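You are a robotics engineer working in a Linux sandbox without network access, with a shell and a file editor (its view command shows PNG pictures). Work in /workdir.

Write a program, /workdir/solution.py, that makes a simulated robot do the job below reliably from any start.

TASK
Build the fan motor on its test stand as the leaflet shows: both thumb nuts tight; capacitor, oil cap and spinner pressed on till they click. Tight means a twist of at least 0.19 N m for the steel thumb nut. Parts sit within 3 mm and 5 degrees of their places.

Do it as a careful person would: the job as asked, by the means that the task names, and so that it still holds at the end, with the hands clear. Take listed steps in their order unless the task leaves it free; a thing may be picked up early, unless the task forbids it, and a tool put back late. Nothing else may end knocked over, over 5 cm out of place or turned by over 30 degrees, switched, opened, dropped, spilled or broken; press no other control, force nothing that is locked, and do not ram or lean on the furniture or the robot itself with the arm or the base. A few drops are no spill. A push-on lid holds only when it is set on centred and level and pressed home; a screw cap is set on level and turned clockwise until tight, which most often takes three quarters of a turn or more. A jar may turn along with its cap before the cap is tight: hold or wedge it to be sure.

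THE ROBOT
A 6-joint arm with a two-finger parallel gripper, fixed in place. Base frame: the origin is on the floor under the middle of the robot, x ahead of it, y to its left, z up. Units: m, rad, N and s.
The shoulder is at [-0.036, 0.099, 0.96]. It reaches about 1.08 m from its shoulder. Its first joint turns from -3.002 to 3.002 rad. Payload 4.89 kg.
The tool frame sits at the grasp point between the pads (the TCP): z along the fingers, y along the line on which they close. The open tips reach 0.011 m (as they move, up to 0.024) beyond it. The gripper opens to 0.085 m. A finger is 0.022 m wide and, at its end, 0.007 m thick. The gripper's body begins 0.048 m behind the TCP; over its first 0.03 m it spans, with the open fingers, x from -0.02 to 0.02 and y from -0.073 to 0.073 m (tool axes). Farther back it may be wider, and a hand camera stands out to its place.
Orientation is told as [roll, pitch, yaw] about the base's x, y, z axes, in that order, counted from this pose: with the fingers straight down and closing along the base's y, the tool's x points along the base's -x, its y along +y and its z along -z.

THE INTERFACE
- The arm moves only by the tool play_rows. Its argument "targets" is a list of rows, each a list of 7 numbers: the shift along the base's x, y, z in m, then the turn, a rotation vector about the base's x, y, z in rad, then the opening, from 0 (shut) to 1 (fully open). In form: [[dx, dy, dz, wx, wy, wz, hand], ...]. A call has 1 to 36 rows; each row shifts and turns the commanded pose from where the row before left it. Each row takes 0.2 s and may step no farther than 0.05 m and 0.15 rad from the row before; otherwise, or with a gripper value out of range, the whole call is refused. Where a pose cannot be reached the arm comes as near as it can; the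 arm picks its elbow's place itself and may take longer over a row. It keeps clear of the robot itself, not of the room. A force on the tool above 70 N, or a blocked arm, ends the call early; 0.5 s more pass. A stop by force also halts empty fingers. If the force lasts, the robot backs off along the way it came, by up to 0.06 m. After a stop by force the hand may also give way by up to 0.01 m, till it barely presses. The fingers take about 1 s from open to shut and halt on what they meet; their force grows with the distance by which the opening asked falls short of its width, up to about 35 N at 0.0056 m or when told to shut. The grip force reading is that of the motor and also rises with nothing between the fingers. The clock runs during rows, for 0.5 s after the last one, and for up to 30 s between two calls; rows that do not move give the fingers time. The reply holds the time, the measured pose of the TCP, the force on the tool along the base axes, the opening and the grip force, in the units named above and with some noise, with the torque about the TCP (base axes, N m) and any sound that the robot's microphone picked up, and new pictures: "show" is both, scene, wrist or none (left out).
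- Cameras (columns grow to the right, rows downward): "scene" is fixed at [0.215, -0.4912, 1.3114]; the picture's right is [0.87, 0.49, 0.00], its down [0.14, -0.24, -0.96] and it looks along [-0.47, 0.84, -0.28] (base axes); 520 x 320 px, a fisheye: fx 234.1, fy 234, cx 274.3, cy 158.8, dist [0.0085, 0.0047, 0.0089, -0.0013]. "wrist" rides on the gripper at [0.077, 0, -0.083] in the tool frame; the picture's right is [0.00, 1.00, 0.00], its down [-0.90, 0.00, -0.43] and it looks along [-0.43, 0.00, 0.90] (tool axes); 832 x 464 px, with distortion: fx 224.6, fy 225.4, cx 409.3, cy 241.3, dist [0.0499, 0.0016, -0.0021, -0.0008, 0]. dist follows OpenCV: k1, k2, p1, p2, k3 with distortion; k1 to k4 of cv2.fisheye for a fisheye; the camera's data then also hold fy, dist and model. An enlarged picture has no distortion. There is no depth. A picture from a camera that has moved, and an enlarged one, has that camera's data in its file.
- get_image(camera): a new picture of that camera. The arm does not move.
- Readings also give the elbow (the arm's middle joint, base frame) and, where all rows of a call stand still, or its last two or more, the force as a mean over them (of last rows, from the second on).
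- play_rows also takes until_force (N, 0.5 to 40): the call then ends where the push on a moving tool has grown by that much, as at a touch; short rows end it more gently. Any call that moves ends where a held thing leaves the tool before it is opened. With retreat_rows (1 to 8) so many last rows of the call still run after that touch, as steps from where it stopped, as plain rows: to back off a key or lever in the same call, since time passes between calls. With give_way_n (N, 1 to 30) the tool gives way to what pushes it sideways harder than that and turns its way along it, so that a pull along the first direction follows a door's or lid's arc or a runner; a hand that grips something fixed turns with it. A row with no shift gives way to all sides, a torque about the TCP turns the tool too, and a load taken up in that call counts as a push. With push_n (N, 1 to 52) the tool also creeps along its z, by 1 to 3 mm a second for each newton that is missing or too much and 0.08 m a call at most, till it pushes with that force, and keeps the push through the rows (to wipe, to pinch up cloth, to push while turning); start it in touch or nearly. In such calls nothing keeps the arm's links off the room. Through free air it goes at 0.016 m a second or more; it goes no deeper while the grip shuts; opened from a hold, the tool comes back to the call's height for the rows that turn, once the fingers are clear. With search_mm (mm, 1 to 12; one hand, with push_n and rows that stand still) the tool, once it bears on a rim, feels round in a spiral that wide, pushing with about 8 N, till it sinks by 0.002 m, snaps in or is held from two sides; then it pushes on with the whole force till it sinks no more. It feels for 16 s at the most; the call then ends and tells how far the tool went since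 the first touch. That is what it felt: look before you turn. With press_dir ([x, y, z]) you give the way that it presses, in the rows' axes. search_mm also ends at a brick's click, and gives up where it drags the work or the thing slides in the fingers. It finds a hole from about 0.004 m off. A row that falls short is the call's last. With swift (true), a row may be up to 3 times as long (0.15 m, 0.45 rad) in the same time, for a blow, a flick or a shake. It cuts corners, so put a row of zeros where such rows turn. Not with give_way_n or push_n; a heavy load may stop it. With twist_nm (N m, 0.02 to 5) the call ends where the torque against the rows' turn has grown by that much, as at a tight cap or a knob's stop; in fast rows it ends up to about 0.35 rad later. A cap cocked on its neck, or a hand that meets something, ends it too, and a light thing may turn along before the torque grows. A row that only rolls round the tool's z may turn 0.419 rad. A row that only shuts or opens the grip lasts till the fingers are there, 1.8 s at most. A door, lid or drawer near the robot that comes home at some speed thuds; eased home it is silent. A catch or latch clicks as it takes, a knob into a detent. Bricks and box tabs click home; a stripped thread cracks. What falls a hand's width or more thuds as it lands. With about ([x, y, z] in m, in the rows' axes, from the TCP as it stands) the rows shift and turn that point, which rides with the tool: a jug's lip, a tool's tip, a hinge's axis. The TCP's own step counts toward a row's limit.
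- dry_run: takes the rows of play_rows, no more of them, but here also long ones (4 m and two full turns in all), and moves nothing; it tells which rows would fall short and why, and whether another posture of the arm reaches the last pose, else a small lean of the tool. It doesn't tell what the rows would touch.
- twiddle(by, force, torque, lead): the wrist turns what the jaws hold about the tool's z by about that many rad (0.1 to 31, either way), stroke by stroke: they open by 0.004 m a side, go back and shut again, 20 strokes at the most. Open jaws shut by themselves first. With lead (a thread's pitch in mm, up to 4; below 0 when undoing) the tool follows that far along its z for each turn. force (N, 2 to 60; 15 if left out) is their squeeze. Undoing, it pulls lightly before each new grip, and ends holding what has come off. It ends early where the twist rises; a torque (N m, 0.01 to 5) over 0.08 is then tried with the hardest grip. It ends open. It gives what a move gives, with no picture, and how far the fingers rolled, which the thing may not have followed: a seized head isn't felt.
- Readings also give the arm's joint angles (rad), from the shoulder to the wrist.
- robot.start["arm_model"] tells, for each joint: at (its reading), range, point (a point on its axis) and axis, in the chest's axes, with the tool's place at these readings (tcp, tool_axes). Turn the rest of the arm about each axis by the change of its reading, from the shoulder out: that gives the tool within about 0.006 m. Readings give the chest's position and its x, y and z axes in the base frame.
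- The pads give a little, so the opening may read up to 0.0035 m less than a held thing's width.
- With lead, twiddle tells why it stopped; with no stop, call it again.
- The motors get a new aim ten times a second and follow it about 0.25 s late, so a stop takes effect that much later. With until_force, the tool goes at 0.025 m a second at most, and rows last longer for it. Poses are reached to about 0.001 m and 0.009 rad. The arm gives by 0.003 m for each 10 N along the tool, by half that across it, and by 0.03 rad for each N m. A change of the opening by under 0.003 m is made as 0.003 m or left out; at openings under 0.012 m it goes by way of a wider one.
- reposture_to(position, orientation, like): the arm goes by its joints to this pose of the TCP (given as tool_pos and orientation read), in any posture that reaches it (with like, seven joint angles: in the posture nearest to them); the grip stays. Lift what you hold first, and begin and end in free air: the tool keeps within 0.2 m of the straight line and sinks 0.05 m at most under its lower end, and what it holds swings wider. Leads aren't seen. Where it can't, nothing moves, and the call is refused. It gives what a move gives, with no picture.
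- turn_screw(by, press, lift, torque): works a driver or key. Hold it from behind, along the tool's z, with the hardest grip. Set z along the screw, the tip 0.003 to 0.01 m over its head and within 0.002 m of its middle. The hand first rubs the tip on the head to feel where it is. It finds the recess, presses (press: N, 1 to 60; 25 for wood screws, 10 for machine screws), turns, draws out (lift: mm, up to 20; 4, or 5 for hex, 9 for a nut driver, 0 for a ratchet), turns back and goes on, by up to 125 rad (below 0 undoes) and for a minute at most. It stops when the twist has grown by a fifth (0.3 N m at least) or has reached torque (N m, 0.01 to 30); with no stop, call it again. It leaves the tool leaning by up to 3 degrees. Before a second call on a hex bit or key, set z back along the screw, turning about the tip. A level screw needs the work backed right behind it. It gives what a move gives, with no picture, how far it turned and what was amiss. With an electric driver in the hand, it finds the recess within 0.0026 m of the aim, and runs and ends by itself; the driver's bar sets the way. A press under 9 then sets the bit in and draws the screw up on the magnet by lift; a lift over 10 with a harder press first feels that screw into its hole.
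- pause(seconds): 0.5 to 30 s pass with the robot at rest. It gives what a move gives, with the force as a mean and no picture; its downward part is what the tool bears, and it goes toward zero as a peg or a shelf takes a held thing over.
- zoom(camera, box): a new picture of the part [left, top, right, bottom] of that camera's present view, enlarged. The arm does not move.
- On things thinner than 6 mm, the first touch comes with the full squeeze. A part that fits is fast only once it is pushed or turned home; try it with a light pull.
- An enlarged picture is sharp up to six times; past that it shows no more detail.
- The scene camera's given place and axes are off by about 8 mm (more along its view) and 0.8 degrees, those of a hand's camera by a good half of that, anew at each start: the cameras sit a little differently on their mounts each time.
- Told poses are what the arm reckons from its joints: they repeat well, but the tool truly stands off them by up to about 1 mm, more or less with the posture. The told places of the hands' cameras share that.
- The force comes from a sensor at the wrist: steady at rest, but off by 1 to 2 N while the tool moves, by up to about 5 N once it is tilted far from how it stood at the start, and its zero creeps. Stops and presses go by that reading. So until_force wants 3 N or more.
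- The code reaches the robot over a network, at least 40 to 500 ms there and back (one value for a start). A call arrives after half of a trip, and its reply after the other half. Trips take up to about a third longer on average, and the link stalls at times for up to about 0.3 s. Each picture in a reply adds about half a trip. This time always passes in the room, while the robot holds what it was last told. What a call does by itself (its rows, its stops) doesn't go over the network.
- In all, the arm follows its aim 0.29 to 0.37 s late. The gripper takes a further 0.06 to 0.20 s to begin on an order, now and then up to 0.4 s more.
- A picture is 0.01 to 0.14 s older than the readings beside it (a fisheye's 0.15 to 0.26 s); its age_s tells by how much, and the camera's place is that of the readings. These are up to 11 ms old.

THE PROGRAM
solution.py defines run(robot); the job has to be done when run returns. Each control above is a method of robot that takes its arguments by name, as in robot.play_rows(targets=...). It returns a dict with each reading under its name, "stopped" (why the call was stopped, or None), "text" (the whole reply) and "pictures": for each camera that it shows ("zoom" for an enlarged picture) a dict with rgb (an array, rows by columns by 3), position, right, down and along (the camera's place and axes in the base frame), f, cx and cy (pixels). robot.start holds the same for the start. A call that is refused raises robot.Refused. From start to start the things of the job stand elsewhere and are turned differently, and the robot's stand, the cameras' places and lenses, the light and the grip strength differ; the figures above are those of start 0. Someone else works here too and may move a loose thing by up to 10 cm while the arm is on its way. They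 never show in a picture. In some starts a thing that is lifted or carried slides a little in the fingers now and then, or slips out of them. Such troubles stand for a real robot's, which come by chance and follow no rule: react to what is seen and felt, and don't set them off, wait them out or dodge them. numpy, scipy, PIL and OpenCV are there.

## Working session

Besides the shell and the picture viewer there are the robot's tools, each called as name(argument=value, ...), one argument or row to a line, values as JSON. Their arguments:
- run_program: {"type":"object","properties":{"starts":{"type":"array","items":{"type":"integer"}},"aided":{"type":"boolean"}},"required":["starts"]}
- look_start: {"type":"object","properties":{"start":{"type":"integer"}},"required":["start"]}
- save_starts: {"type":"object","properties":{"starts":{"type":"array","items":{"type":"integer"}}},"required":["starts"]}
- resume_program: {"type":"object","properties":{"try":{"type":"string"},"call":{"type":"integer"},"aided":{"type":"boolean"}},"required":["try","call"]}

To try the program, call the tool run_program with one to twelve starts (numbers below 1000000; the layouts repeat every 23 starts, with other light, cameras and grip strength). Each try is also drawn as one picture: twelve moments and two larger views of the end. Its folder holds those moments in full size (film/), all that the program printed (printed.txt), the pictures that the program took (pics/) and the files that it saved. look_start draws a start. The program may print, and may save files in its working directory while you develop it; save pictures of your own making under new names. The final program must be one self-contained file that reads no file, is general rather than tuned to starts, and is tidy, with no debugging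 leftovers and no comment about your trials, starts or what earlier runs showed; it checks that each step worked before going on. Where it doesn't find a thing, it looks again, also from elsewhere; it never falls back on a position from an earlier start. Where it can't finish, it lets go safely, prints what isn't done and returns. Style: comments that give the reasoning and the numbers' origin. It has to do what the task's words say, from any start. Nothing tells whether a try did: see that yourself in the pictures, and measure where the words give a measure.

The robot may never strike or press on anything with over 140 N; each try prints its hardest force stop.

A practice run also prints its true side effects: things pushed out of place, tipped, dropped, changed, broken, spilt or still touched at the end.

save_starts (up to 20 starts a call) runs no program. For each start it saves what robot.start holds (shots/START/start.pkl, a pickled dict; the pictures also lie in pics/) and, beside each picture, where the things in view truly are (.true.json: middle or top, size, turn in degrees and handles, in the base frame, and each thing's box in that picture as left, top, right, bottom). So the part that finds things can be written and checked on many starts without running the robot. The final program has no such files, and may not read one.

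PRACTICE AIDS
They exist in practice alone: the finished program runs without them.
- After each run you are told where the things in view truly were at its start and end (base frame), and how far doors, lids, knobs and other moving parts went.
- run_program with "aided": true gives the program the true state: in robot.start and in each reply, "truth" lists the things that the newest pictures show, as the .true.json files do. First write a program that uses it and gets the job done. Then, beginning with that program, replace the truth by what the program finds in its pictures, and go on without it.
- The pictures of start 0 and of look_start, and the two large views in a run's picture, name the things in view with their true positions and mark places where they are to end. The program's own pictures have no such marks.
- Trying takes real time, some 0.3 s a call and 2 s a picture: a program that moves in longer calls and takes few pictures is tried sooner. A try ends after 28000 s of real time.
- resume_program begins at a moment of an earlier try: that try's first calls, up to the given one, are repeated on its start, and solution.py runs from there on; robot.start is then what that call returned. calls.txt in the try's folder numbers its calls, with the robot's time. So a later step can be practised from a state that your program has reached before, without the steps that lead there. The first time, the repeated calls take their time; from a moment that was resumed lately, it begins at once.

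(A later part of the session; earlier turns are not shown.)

View /tmp/m.png

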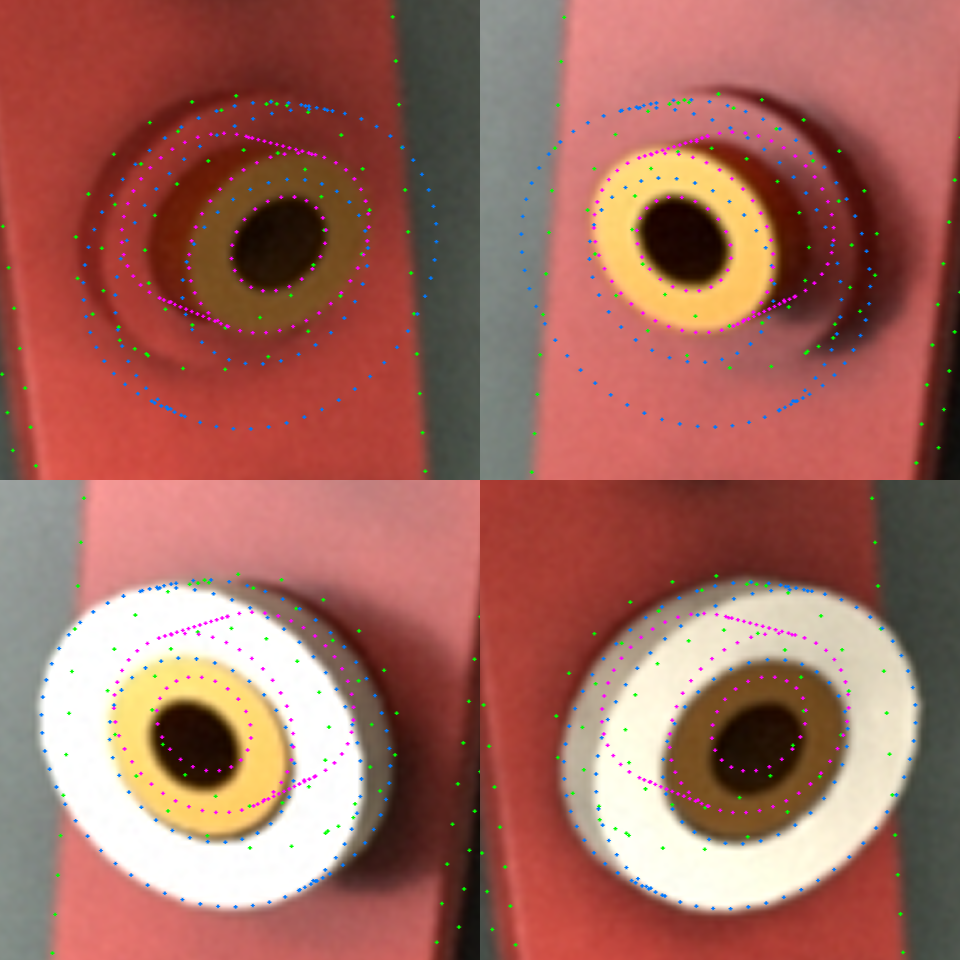

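```bash
cd /workdir && ls && wc -l src/*
```

```text
build.sh
dev
pics
runs
shots
solution.py
src
start0
tab.py
tr.sh
    22 src/00_head.py
    74 src/10_geom.py
   150 src/20_arm.py
   179 src/30_camera.py
   283 src/40_shape.py
   113 src/50_parts.py
   287 src/55_find.py
   308 src/60_room.py
    41 src/70_steps.py
   251 src/80_workplace.py
   141 src/85_carry.py
   282 src/90_build.py
  2131 total
```

```bash
cd /workdir && cat src/85_carry.py src/90_build.py
```

```text
# ------------------------------------------------------------------- carrying

def stillness(shape, before, after):
    """The share of a held part's edges that two (view, pose) sights show in the same place."""
    edges, found = visible_edges(after[0], shape, after[1]), []
    if len(edges[0]) < 8:
        return 0.0
    for view, T in (before, after):
        points, pixels, normals, length = outline_in(view, T, *edges)
        scale = view.scale(points)
        off, clear = nearest_edge(view, pixels, normals, int(1.5 * MM * scale.mean()) + 1)
        # Between the pads a part can only move up or down in the picture.
        found.append((off / scale, clear * abs(normals[:, 1]) * np.sqrt(length)))
    (first, weight), (second, other) = found
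    return np.sum(weight * other * (abs(first - second) < 0.35 * MM)) / max(weight @ other, 1e-9)


class Carrier:
    """Takes a part, carries it, and keeps track of how it sits between the fingers."""

    def __init__(self, work):
        self.work, self.arm = work, work.arm
        self.thing = self.move = self.sight = None
        self.held = None    # the part's pose in the tool frame, while there is one

    @property
    def part(self):
        return self.arm.tool @ self.held

    def take(self, thing, move):
        """Grips a part and lifts it."""
        work, arm, kind, grip = self.work, self.arm, thing.kind, move.grip
        grasp = inv(move.start) @ move.pick @ shift(y=-work.finger_offset)
        work.travel(pose(p=0.028 * way_out(move.pick)) @ move.start @ grasp, grip.opening)
        # A last look, since someone may have moved it meanwhile.
        view = work.snap(at(thing.pose, kind.shape.middle), kind.shape.radius + 0.012)
        play = play_of(kind.shape, move.start, thing.centre, np.diag([1, 1, 0.1]) * MM, [0.5 * DEG * UP])
        T, support = fit_edges(kind.shape, move.start, [view], 2 * MM, play,
                               screens(thing.centre, kind.shape.radius, work.others(thing)))
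        if support < 0.55 * min(thing.support, kind.clear) or np.linalg.norm((T - move.start)[:3, 3]) > 2.5 * MM:
            raise Mishap(f"the {kind.name} is not where it was")
        self.thing, self.move, self.sight = thing, move, None
        arm.follow(T @ grasp, step=0.004, until_force=6)
        if np.linalg.norm((arm.tool - T @ grasp)[:3, 3]) > 2.5 * MM:
            self.give_up("the fingers met something")
        arm.grip(grip.shut)
        if not self.holding or arm.width > grip.width + 2.5 * MM:
            self.give_up("the fingers did not close on it as they should")
        # The pads centre and square the part; along them it stays where it lay.
        self.held = inv(grasp)
        self.held[[0, 2], 3] += (inv(arm.tool) @ T @ grasp)[[0, 2], 3]
        if not self.see_hold():
            self.give_up("it cannot be made out between the fingers")
        # No part weighs near 15 N; a pull as great is one that is caught.
        if not self.carry([shift(z=0.03) @ arm.tool], 0.005, until_force=15):
            self.give_up("it does not come free")

    @property
    def holding(self):
        grip = self.move.grip
        return self.arm.width > max(grip.shut + 0.5 * MM, grip.width - 5.5 * MM, grip.width / 2)

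    def let_go(self):
        """Opens the fingers and draws them off the part."""
        arm = self.arm
        if self.held is not None:
            self.thing.pose, self.held = self.part, None
        arm.grip(self.move.grip.opening)
        arm.follow(pose(p=0.02 * way_out(arm.tool)) @ arm.tool, step=0.008)

    def give_up(self, why):
        self.let_go()
        raise Mishap(f"{self.thing.kind.name}: {why}")

    def check(self):
        if not self.holding:
            self.give_up("it slipped out of the fingers")

    def carry(self, stations, step=0.03, **options):
        """Follows stations with the part; tells whether the arm went all the way."""
        went = self.arm.follow(*stations, step=step, **options)
        self.check()
        return went

    def bring(self, goal):
        """Carries the part to a pose in free air; tells whether it can be made out there."""
        load = [apply(self.held, self.thing.kind.shape.sparse)]
        target = self.arm.kin.drawn_in(goal @ inv(self.held), 0.003)
        for _ in range(3):
            if all(self.carry(leg) for leg in self.work.route(target, load, self.thing)):
                return self.see_hold()
        raise Mishap("the arm stopped on its way: " + self.arm.reading["stopped"])

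    def see_hold(self):
        """Measures how the part sits between the pads; tells whether it could be made out.

        One view tells little about depth, so the part counts as lying where the grasp put it
        unless the picture has changed or fits badly. Only then may it have slid or turned.
        """
        tool, start, kind, grip = self.arm.tool, self.part, self.thing.kind, self.move.grip
        x, y, z = tool[:3, :3].T
        pivot = at(tool, [0, 0, tip_reach(grip.width) - 5 * MM])
        view = self.work.snap(at(start, kind.shape.middle), kind.shape.radius + 0.014)
        if self.sight and stillness(kind.shape, self.sight, (view, start)) > 0.55:
            return True

        def fit(T, along, pitch, roll):
            shifts = np.array([0.5 * x, 0.5 * y, along * z]) * MM
            turns = [pitch * DEG * y, roll * DEG * x] + [2 * DEG * T[:3, 2]] * (not grip.length)
            return fit_edges(kind.shape, T, [view], 2.5 * MM, play_of(kind.shape, T, pivot, shifts, turns))

        T, support = fit(start, 0.4, 0.7 if angle(self.move.start[:3, 2], UP) < 1e-3 else 2.5, 0.7)
        if self.sight or support < 0.5 * kind.clear:
            slid = max((fit(pose(turn(pitch * DEG * y), pivot - slide * MM * way_out(tool)) @ shift(*-pivot) @ start,
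                            2, 5, 3) for slide in (0, 3, 6, 10) for pitch in (0, -8, 8, -18, 18)),
                       key=lambda found: found[1])
            if slid[1] > support + 0.04:
                T, support = slid
        if support > 0.45 * kind.clear:
            self.held, self.sight = inv(tool) @ T, (view, T)
        return support > 0.45 * kind.clear

    def set_down(self, goal):
        """Puts the part down on the bench, by touch."""
        self.bring(shift(z=0.015) @ goal)
        self.carry([shift(z=0.008) @ goal @ inv(self.held)], 0.002, until_force=4)
        self.arm.lower((self.part - goal)[2, 3] + 2 * MM, 3.5)
        self.let_go()

    def put_away(self):
        """Frees the hand of a part that it still holds: on bare bench, or else where it came from."""
        if self.held is not None:
            terrain, self.thing.pose = self.work.terrain(self.thing), self.part
            choices = [(12, self.move.start)]
            for poses, price in stopovers(terrain, self.thing):
                tools = poses @ inv(self.held)
                cost = price + terrain.rate(tools, self.move.grip.hand.lots, 0.03) + 12 * abs(tools[:, 2, 1])
                choices.append((cost.min(), poses[cost.argmin()]))
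            self.set_down(min(choices, key=lambda choice: choice[0])[1])


# ------------------------------------------------------------------- building

DOWN = [0.0, 0.0, -1.0]
TIGHT = 0.22    # N m: the 0.19 asked for, and the noise of the wrist's sensor


class Builder:
    """Fits the parts, one step at a time."""

    def __init__(self, robot):
        self.work = Workplace(robot)
        self.arm, self.carrier = self.work.arm, Carrier(self.work)

    def feel(self, rest):
        """Rubs the part round a spiral with a push of 4 N, till it sinks or is held from the side;
        tells whether it did. rest is the force that the wrist reads in free air."""
        arm, start = self.arm, self.arm.tool[:3, 3]
        # Steps and turns are 0.5 mm apart, the play of the closest fits, out to 3 mm.
        sweep = np.sqrt(4 * np.pi * np.arange(111))
        steps = np.diff(0.5 * MM * sweep[:, None] / (2 * np.pi) * heading(sweep), axis=0)
        for lot in np.split(steps, 22):
            arm.play([arm.row(step) for step in lot], push_n=float(max(4 + rest[2], 1)), press_dir=DOWN)
            self.carrier.check()
            if start[2] - arm.tool[2, 3] > 1.2 * MM or np.linalg.norm((arm.force - rest)[:2]) > 5:
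                return True
        return False

    def sink(self, goal, height, rest):
        """Lowers the part to a height above its goal, feeling for the way where it meets a rim.
        Tells whether it got there."""
        def left():
            return (self.carrier.part - goal)[2, 3] - height

        arm, searches = self.arm, 0
        while left() > 2.5 * MM:
            before = left()
            aside = (arm.force - rest) * [1, 1, 0]
            if np.linalg.norm(aside) > 2.5:
                arm.play([arm.row(aside / STIFFNESS)])
            arm.lower(before + 1 * MM, 3.5)
            self.carrier.check()
            if before - left() < 1 * MM:
                searches += 1
                if searches > 4 or not self.feel(rest):
                    return False
        return True

    def shaft_end(self, home):
        """How far the end of the leaning shaft stands beside a place."""
        rotor = next(thing for thing in self.work.things if thing.kind is ROTOR)
        return (at(rotor.pose, ROTOR.shape.height * UP) - home[:3, 3]) * [1, 1, 0]

    def insert(self, step, goal):
        """Threads the part on and lets go of it."""
        arm, work, carrier = self.arm, self.work, self.carrier
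        home = work.stand.pose @ step.place
        entry = step.rise - (goal - home)[2, 3]
        aside = self.shaft_end(home) if step.on_shaft else np.zeros(3)
        above = pose(p=aside + entry * UP) @ goal
        if not carrier.bring(shift(z=0.012) @ above):
            raise Mishap(f"{step.kind.name}: it cannot be made out between the fingers")
        carrier.thing.pose = carrier.part
        T, support = work.fit_stand([work.snap(at(work.stand.pose, 0.03 * UP), 0.11)])
        if support < 0.35 * STAND.clear or np.linalg.norm((T - work.stand.pose)[:3, 3]) > 2 * MM:
            carrier.put_away()
            work.inspect()
            raise Mishap("the test stand is not where it was")
        # The joints stick by up to 0.5 mm; the second approach takes out what the first leaves.
        for clearance in (0.008, 0.004):
            carrier.carry([shift(z=clearance) @ above @ inv(carrier.held)], 0.002, until_force=4)
        rest = arm.force
        if not self.sink(goal, max(entry - 0.012, 0), rest) and (carrier.part - above)[2, 3] > -3 * MM:
            arm.nudge(0.012 * UP)
            raise Mishap(f"{step.kind.name}: it does not go on")
        if np.linalg.norm(aside) > 0.5 * MM:
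            # Once it is over the end of the shaft, the part draws the shaft upright.
            arm.nudge((goal - carrier.part)[:3, 3] * [1, 1, 0])
        if self.sink(goal, 0, rest):
            if step.clicks:
                self.push_home((carrier.part - goal)[2, 3], (12, 30))
            else:
                arm.lower(max((carrier.part - goal)[2, 3] + 1 * MM, 0.5 * MM), 3.5)
        carrier.let_go()

    def push_home(self, depth, forces):
        """Pushes down ever harder until something clicks."""
        arm, clicks, floor = self.arm, self.arm.clicks, self.arm.tool[2, 3] - depth
        for force in forces:
            if arm.clicks == clicks:
                arm.lower(max(arm.tool[2, 3] - floor, 0) + force / STIFFNESS + 2 * MM, force)

    def press(self, thing, height, forces):
        """Presses a part down by a height with the finger tips, 12 mm apart: astride stud or shaft."""
        arm, work = self.arm, self.work
        # A leaning hand presses with the lower edge of its tips, 11 mm from their middle.
        tips = [pose(turn([0, np.pi + lean, 0])) @ shift(11 * MM * np.sign(lean), -work.finger_offset, -tip_reach(0))
                for lean in np.arange(-40, 41, 10) * DEG]
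        tops = thing.pose @ spin(np.arange(24) * 15 * DEG) @ shift(z=thing.kind.shape.height)
        poses = (tops[:, None] @ np.array(tips)).reshape(-1, 4, 4)
        # Room is judged with the fingers a little wider, as they need no margin toward the shaft.
        cost = work.terrain(thing).rate(shift(z=-height) @ poses, hand_of(16, 16).lots, height + 0.02)
        if np.isfinite(cost).any():
            work.travel(shift(z=0.01) @ poses[cost.argmin()], 12 * MM)
            arm.lower(0.012, 3.5)
            self.push_home(height, forces)
            arm.nudge(0.02 * UP)

    def stroke(self, nut, home):
        """The tool poses of the best clockwise stroke that shaft, stack and reach leave room for.

        The nut's rim has twelve flats and closing pads turn it to the nearest, so a stroke is
        a whole number of flats, in four rows each.
        """
        grasps, costs = (v[:480] for v in NUT_GRIP.grasps)
        poses = home @ spin(-np.arange(48) * 7.5 * DEG)[:, None] @ grasps @ shift(y=-self.work.finger_offset)
        rates = self.work.terrain(nut).rate(poses, NUT_GRIP.hand.lots, 0.02) + costs
        strokes = []
        for count in (5, 9, 13, 17):
            worst = np.max([np.roll(rates, -k, 0) for k in range(count)], 0) + 40 / count
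            first, k = np.unravel_index(worst.argmin(), worst.shape)
            strokes.append((worst[first, k], np.roll(poses[:, k], -first, 0)[:count]))
        cost, poses = min(strokes, key=lambda stroke: stroke[0])
        if not np.isfinite(cost):
            raise Trouble("there is no room to turn the thumb nut")
        return poses

    def screw(self, nut, step, height):
        """Runs a nut down from a height until it stops three strokes in a row with the twist asked for."""
        arm, stops = self.arm, 0
        poses = self.stroke(nut, self.work.stand.pose @ step.place)
        self.work.travel(shift(z=0.025) @ poses[0], NUT_GRIP.opening)
        arm.follow(poses[0], step=0.004, until_force=6)
        # The thread's pitch is 1 mm; three turns more leave room for strokes that slip.
        for _ in range(int((height / MM + 3) * 48 / (len(poses) - 1))):
            free = arm.force
            arm.grip(NUT_GRIP.shut)
            pull = arm.force - free
            if abs(arm.width - NUT_GRIP.width) > 3 * MM:
                break
            stops += 1
            if arm.play(arm.rows(poses[1:], poses[0]), twist_nm=TIGHT):
                stops = 0
            else:
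                # The rest of the stroke turns it on as far as the pads hold, to about 0.3 N m.
                reached = np.linalg.norm(poses - arm.tool, axis=(1, 2)).argmin()
                arm.play(arm.rows(poses[min(reached + 1, len(poses) - 1):]))
            pull += arm.force
            arm.grip(NUT_GRIP.opening)
            if stops == 3:
                break
            # The stud's pull on the shut fingers tells which way the stroke is off centre.
            centred = pose(p=0.4 * (pull - arm.force) * [1, 1, 0] / STIFFNESS) @ poses
            arm.play(arm.rows(centred[-2::-1], arm.tool if stops else poses[-1]) + [arm.row()])
            poses = centred
        arm.grip(NUT_GRIP.opening)
        arm.nudge(0.025 * UP)
        return stops == 3

    def seat(self, thing, step):
        """Looks at the motor. Tells how far above its place a part sits, or None if it is
        beside the place, askew or not to be seen."""
        kind, work = thing.kind, self.work
        views = work.inspect(step.place[2, 3])
        homes = work.stand.pose @ step.place @ (spin(np.arange(24) * 15 * DEG) if kind is FAN else likenesses(kind))
        home = min(homes, key=lambda T: angle(T[:3, 0], thing.pose[:3, 0]))
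        hiding = screens(home[:3, 3], 0.06, work.others(thing))

        def on_axis(views):
            starts = home @ pose(p=np.outer(np.arange(0, step.turns + 4 * MM, 3 * MM), UP))
            fits = [work.fit_rotor(views, thing)] if kind is ROTOR else [Thing(kind, *fit_edges(
                kind.shape, T, views, 3 * MM, play_of(kind.shape, T, T[:3, 3], 2 * MM * np.eye(3), 2 * DEG * np.eye(3)),
                hiding)) for T in starts]
            return max(fits, key=lambda fit: fit.support)

        best = on_axis(views)
        if best.support < 0.8 * kind.clear:
            views = work.look(at(home, kind.core + step.rise / 3 * UP), kind.shape.radius + 0.015 + step.rise / 2,
                              0.22, 3, thing)
            best, search = on_axis(views), Search(views, work.bench, work.cast, work.others(thing), sought=kind)
            for height in np.arange(0, step.rise + 0.01, 0.01):
                rival = search.match(kind, at(home, kind.core + height * UP), [(0, 45 * DEG)], views)
                if rival and rival.support > max(best.support + 0.05, 0.7 * kind.clear):
                    best = rival
        if best.support < 0.55 * kind.clear:
            return None
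        thing.pose, thing.support = best.pose, best.support
        off = inv(home) @ best.pose
        askew = max(angle(off[:3, 2], UP), np.arcsin(abs(off[1, 0])) if kind.folds == 2 else 0)
        return off[2, 3] if np.hypot(*off[:2, 3]) < 3.5 * MM and askew < 6 * DEG else None

    def finish(self, thing, step, clicks):
        """Screws or presses home a part that lies at its place, and checks it. Tells whether it
        is home; if not, it has to be taken anew. clicks is their count before the step."""
        tight = False
        for tries in range(3):
            height, clicked = self.seat(thing, step), step.clicks and self.arm.clicks > clicks
            if height is None or height > step.turns + 0.02:
                break
            if step.turns:
                if tight and height < 1.2 * MM:
                    return True
                tight = self.screw(thing, step, max(height, 0))
            elif abs(height) < (2 if clicked or not step.clicks else 1.2 * (tries == 2)) * MM:
                return True
            elif step.clicks or not step.kind.folds and tries == 0:
                self.press(thing, max(height, 0), (12, 30, 40) if step.clicks else (6,))
            else:
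                break
        if tight or clicked:
            raise Trouble(f"the {step.kind.name} is fast, but not seen at its place")
        return False

    def planned(self, thing, step, shunned=()):
        work = self.work
        return plan(work.terrain(thing), thing, step.goals(work.stand.pose), step.rise - step.turns + 0.008, shunned)

    def choose(self, step):
        """The loose part that is easiest to fit in a step."""
        def effort(thing):
            move, arrives = self.planned(thing, step)
            return move.cost + 10 * (not arrives) if move else np.inf

        loose = self.work.loose(step.kind) or [self.work.seek(step.kind)]
        return min(loose, key=effort) if len(loose) > 1 else loose[0]

    def convey(self, thing, step, shunned):
        """Takes a part to its place, or to a stopover on the way. A grasp that fails is shunned."""
        move, arrives = self.planned(thing, step, shunned)
        if move is None:
            raise Trouble(f"the {step.kind.name} cannot be gripped where it lies")
        try:
            self.carrier.take(thing, move)
            if arrives:
                self.insert(step, move.goal)
            else:
                self.carrier.set_down(move.goal)
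        except Mishap:
            shunned.append(move.pick)
            raise

    def fit(self, step):
        """Does one step. Every round starts from what is seen, so it also mends what went wrong
        in the round before; even a part that slipped out may have fallen into its place."""
        thing, shunned, clicks = self.choose(step), [], self.arm.clicks
        for _ in range(10):
            try:
                self.carrier.put_away()
                place = at(self.work.stand.pose, step.place[:3, 3])
                if np.linalg.norm((thing.centre - place)[:2]) < 0.05 and self.finish(thing, step, clicks):
                    thing.fitted = True
                    return
                thing = self.work.track(thing)
                self.convey(thing, step, shunned)
            except Mishap as mishap:
                print(f"{mishap}; trying again")
        raise Trouble(f"the {step.kind.name} could not be fitted")

    def withdraw(self):
        """Puts down what the hand holds and takes it well clear of the work."""
        for _ in range(3):
            with suppress(Mishap):
                self.carrier.put_away()
                azimuth = self.arm.kin.azimuth(self.work.stand.centre)
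                self.work.travel(pose(tool_axes(azimuth), self.work.spot(0.55, azimuth) + 0.3 * UP))
                return


def run(robot):
    builder, done = Builder(robot), 0
    try:
        builder.work.survey()
        builder.work.measure_fingers()
        builder.work.take_stock()
        builder.work.inspect()
        for step in STEPS:
            builder.fit(step)
            done += 1
            print(f"{step.kind.name} fitted")
    except (Trouble, Mishap, robot.Refused) as trouble:
        print(f"stopped: {trouble}. Not done: " + ", ".join(step.kind.name for step in STEPS[done:]))
    if builder.work.ground:
        builder.withdraw()
```

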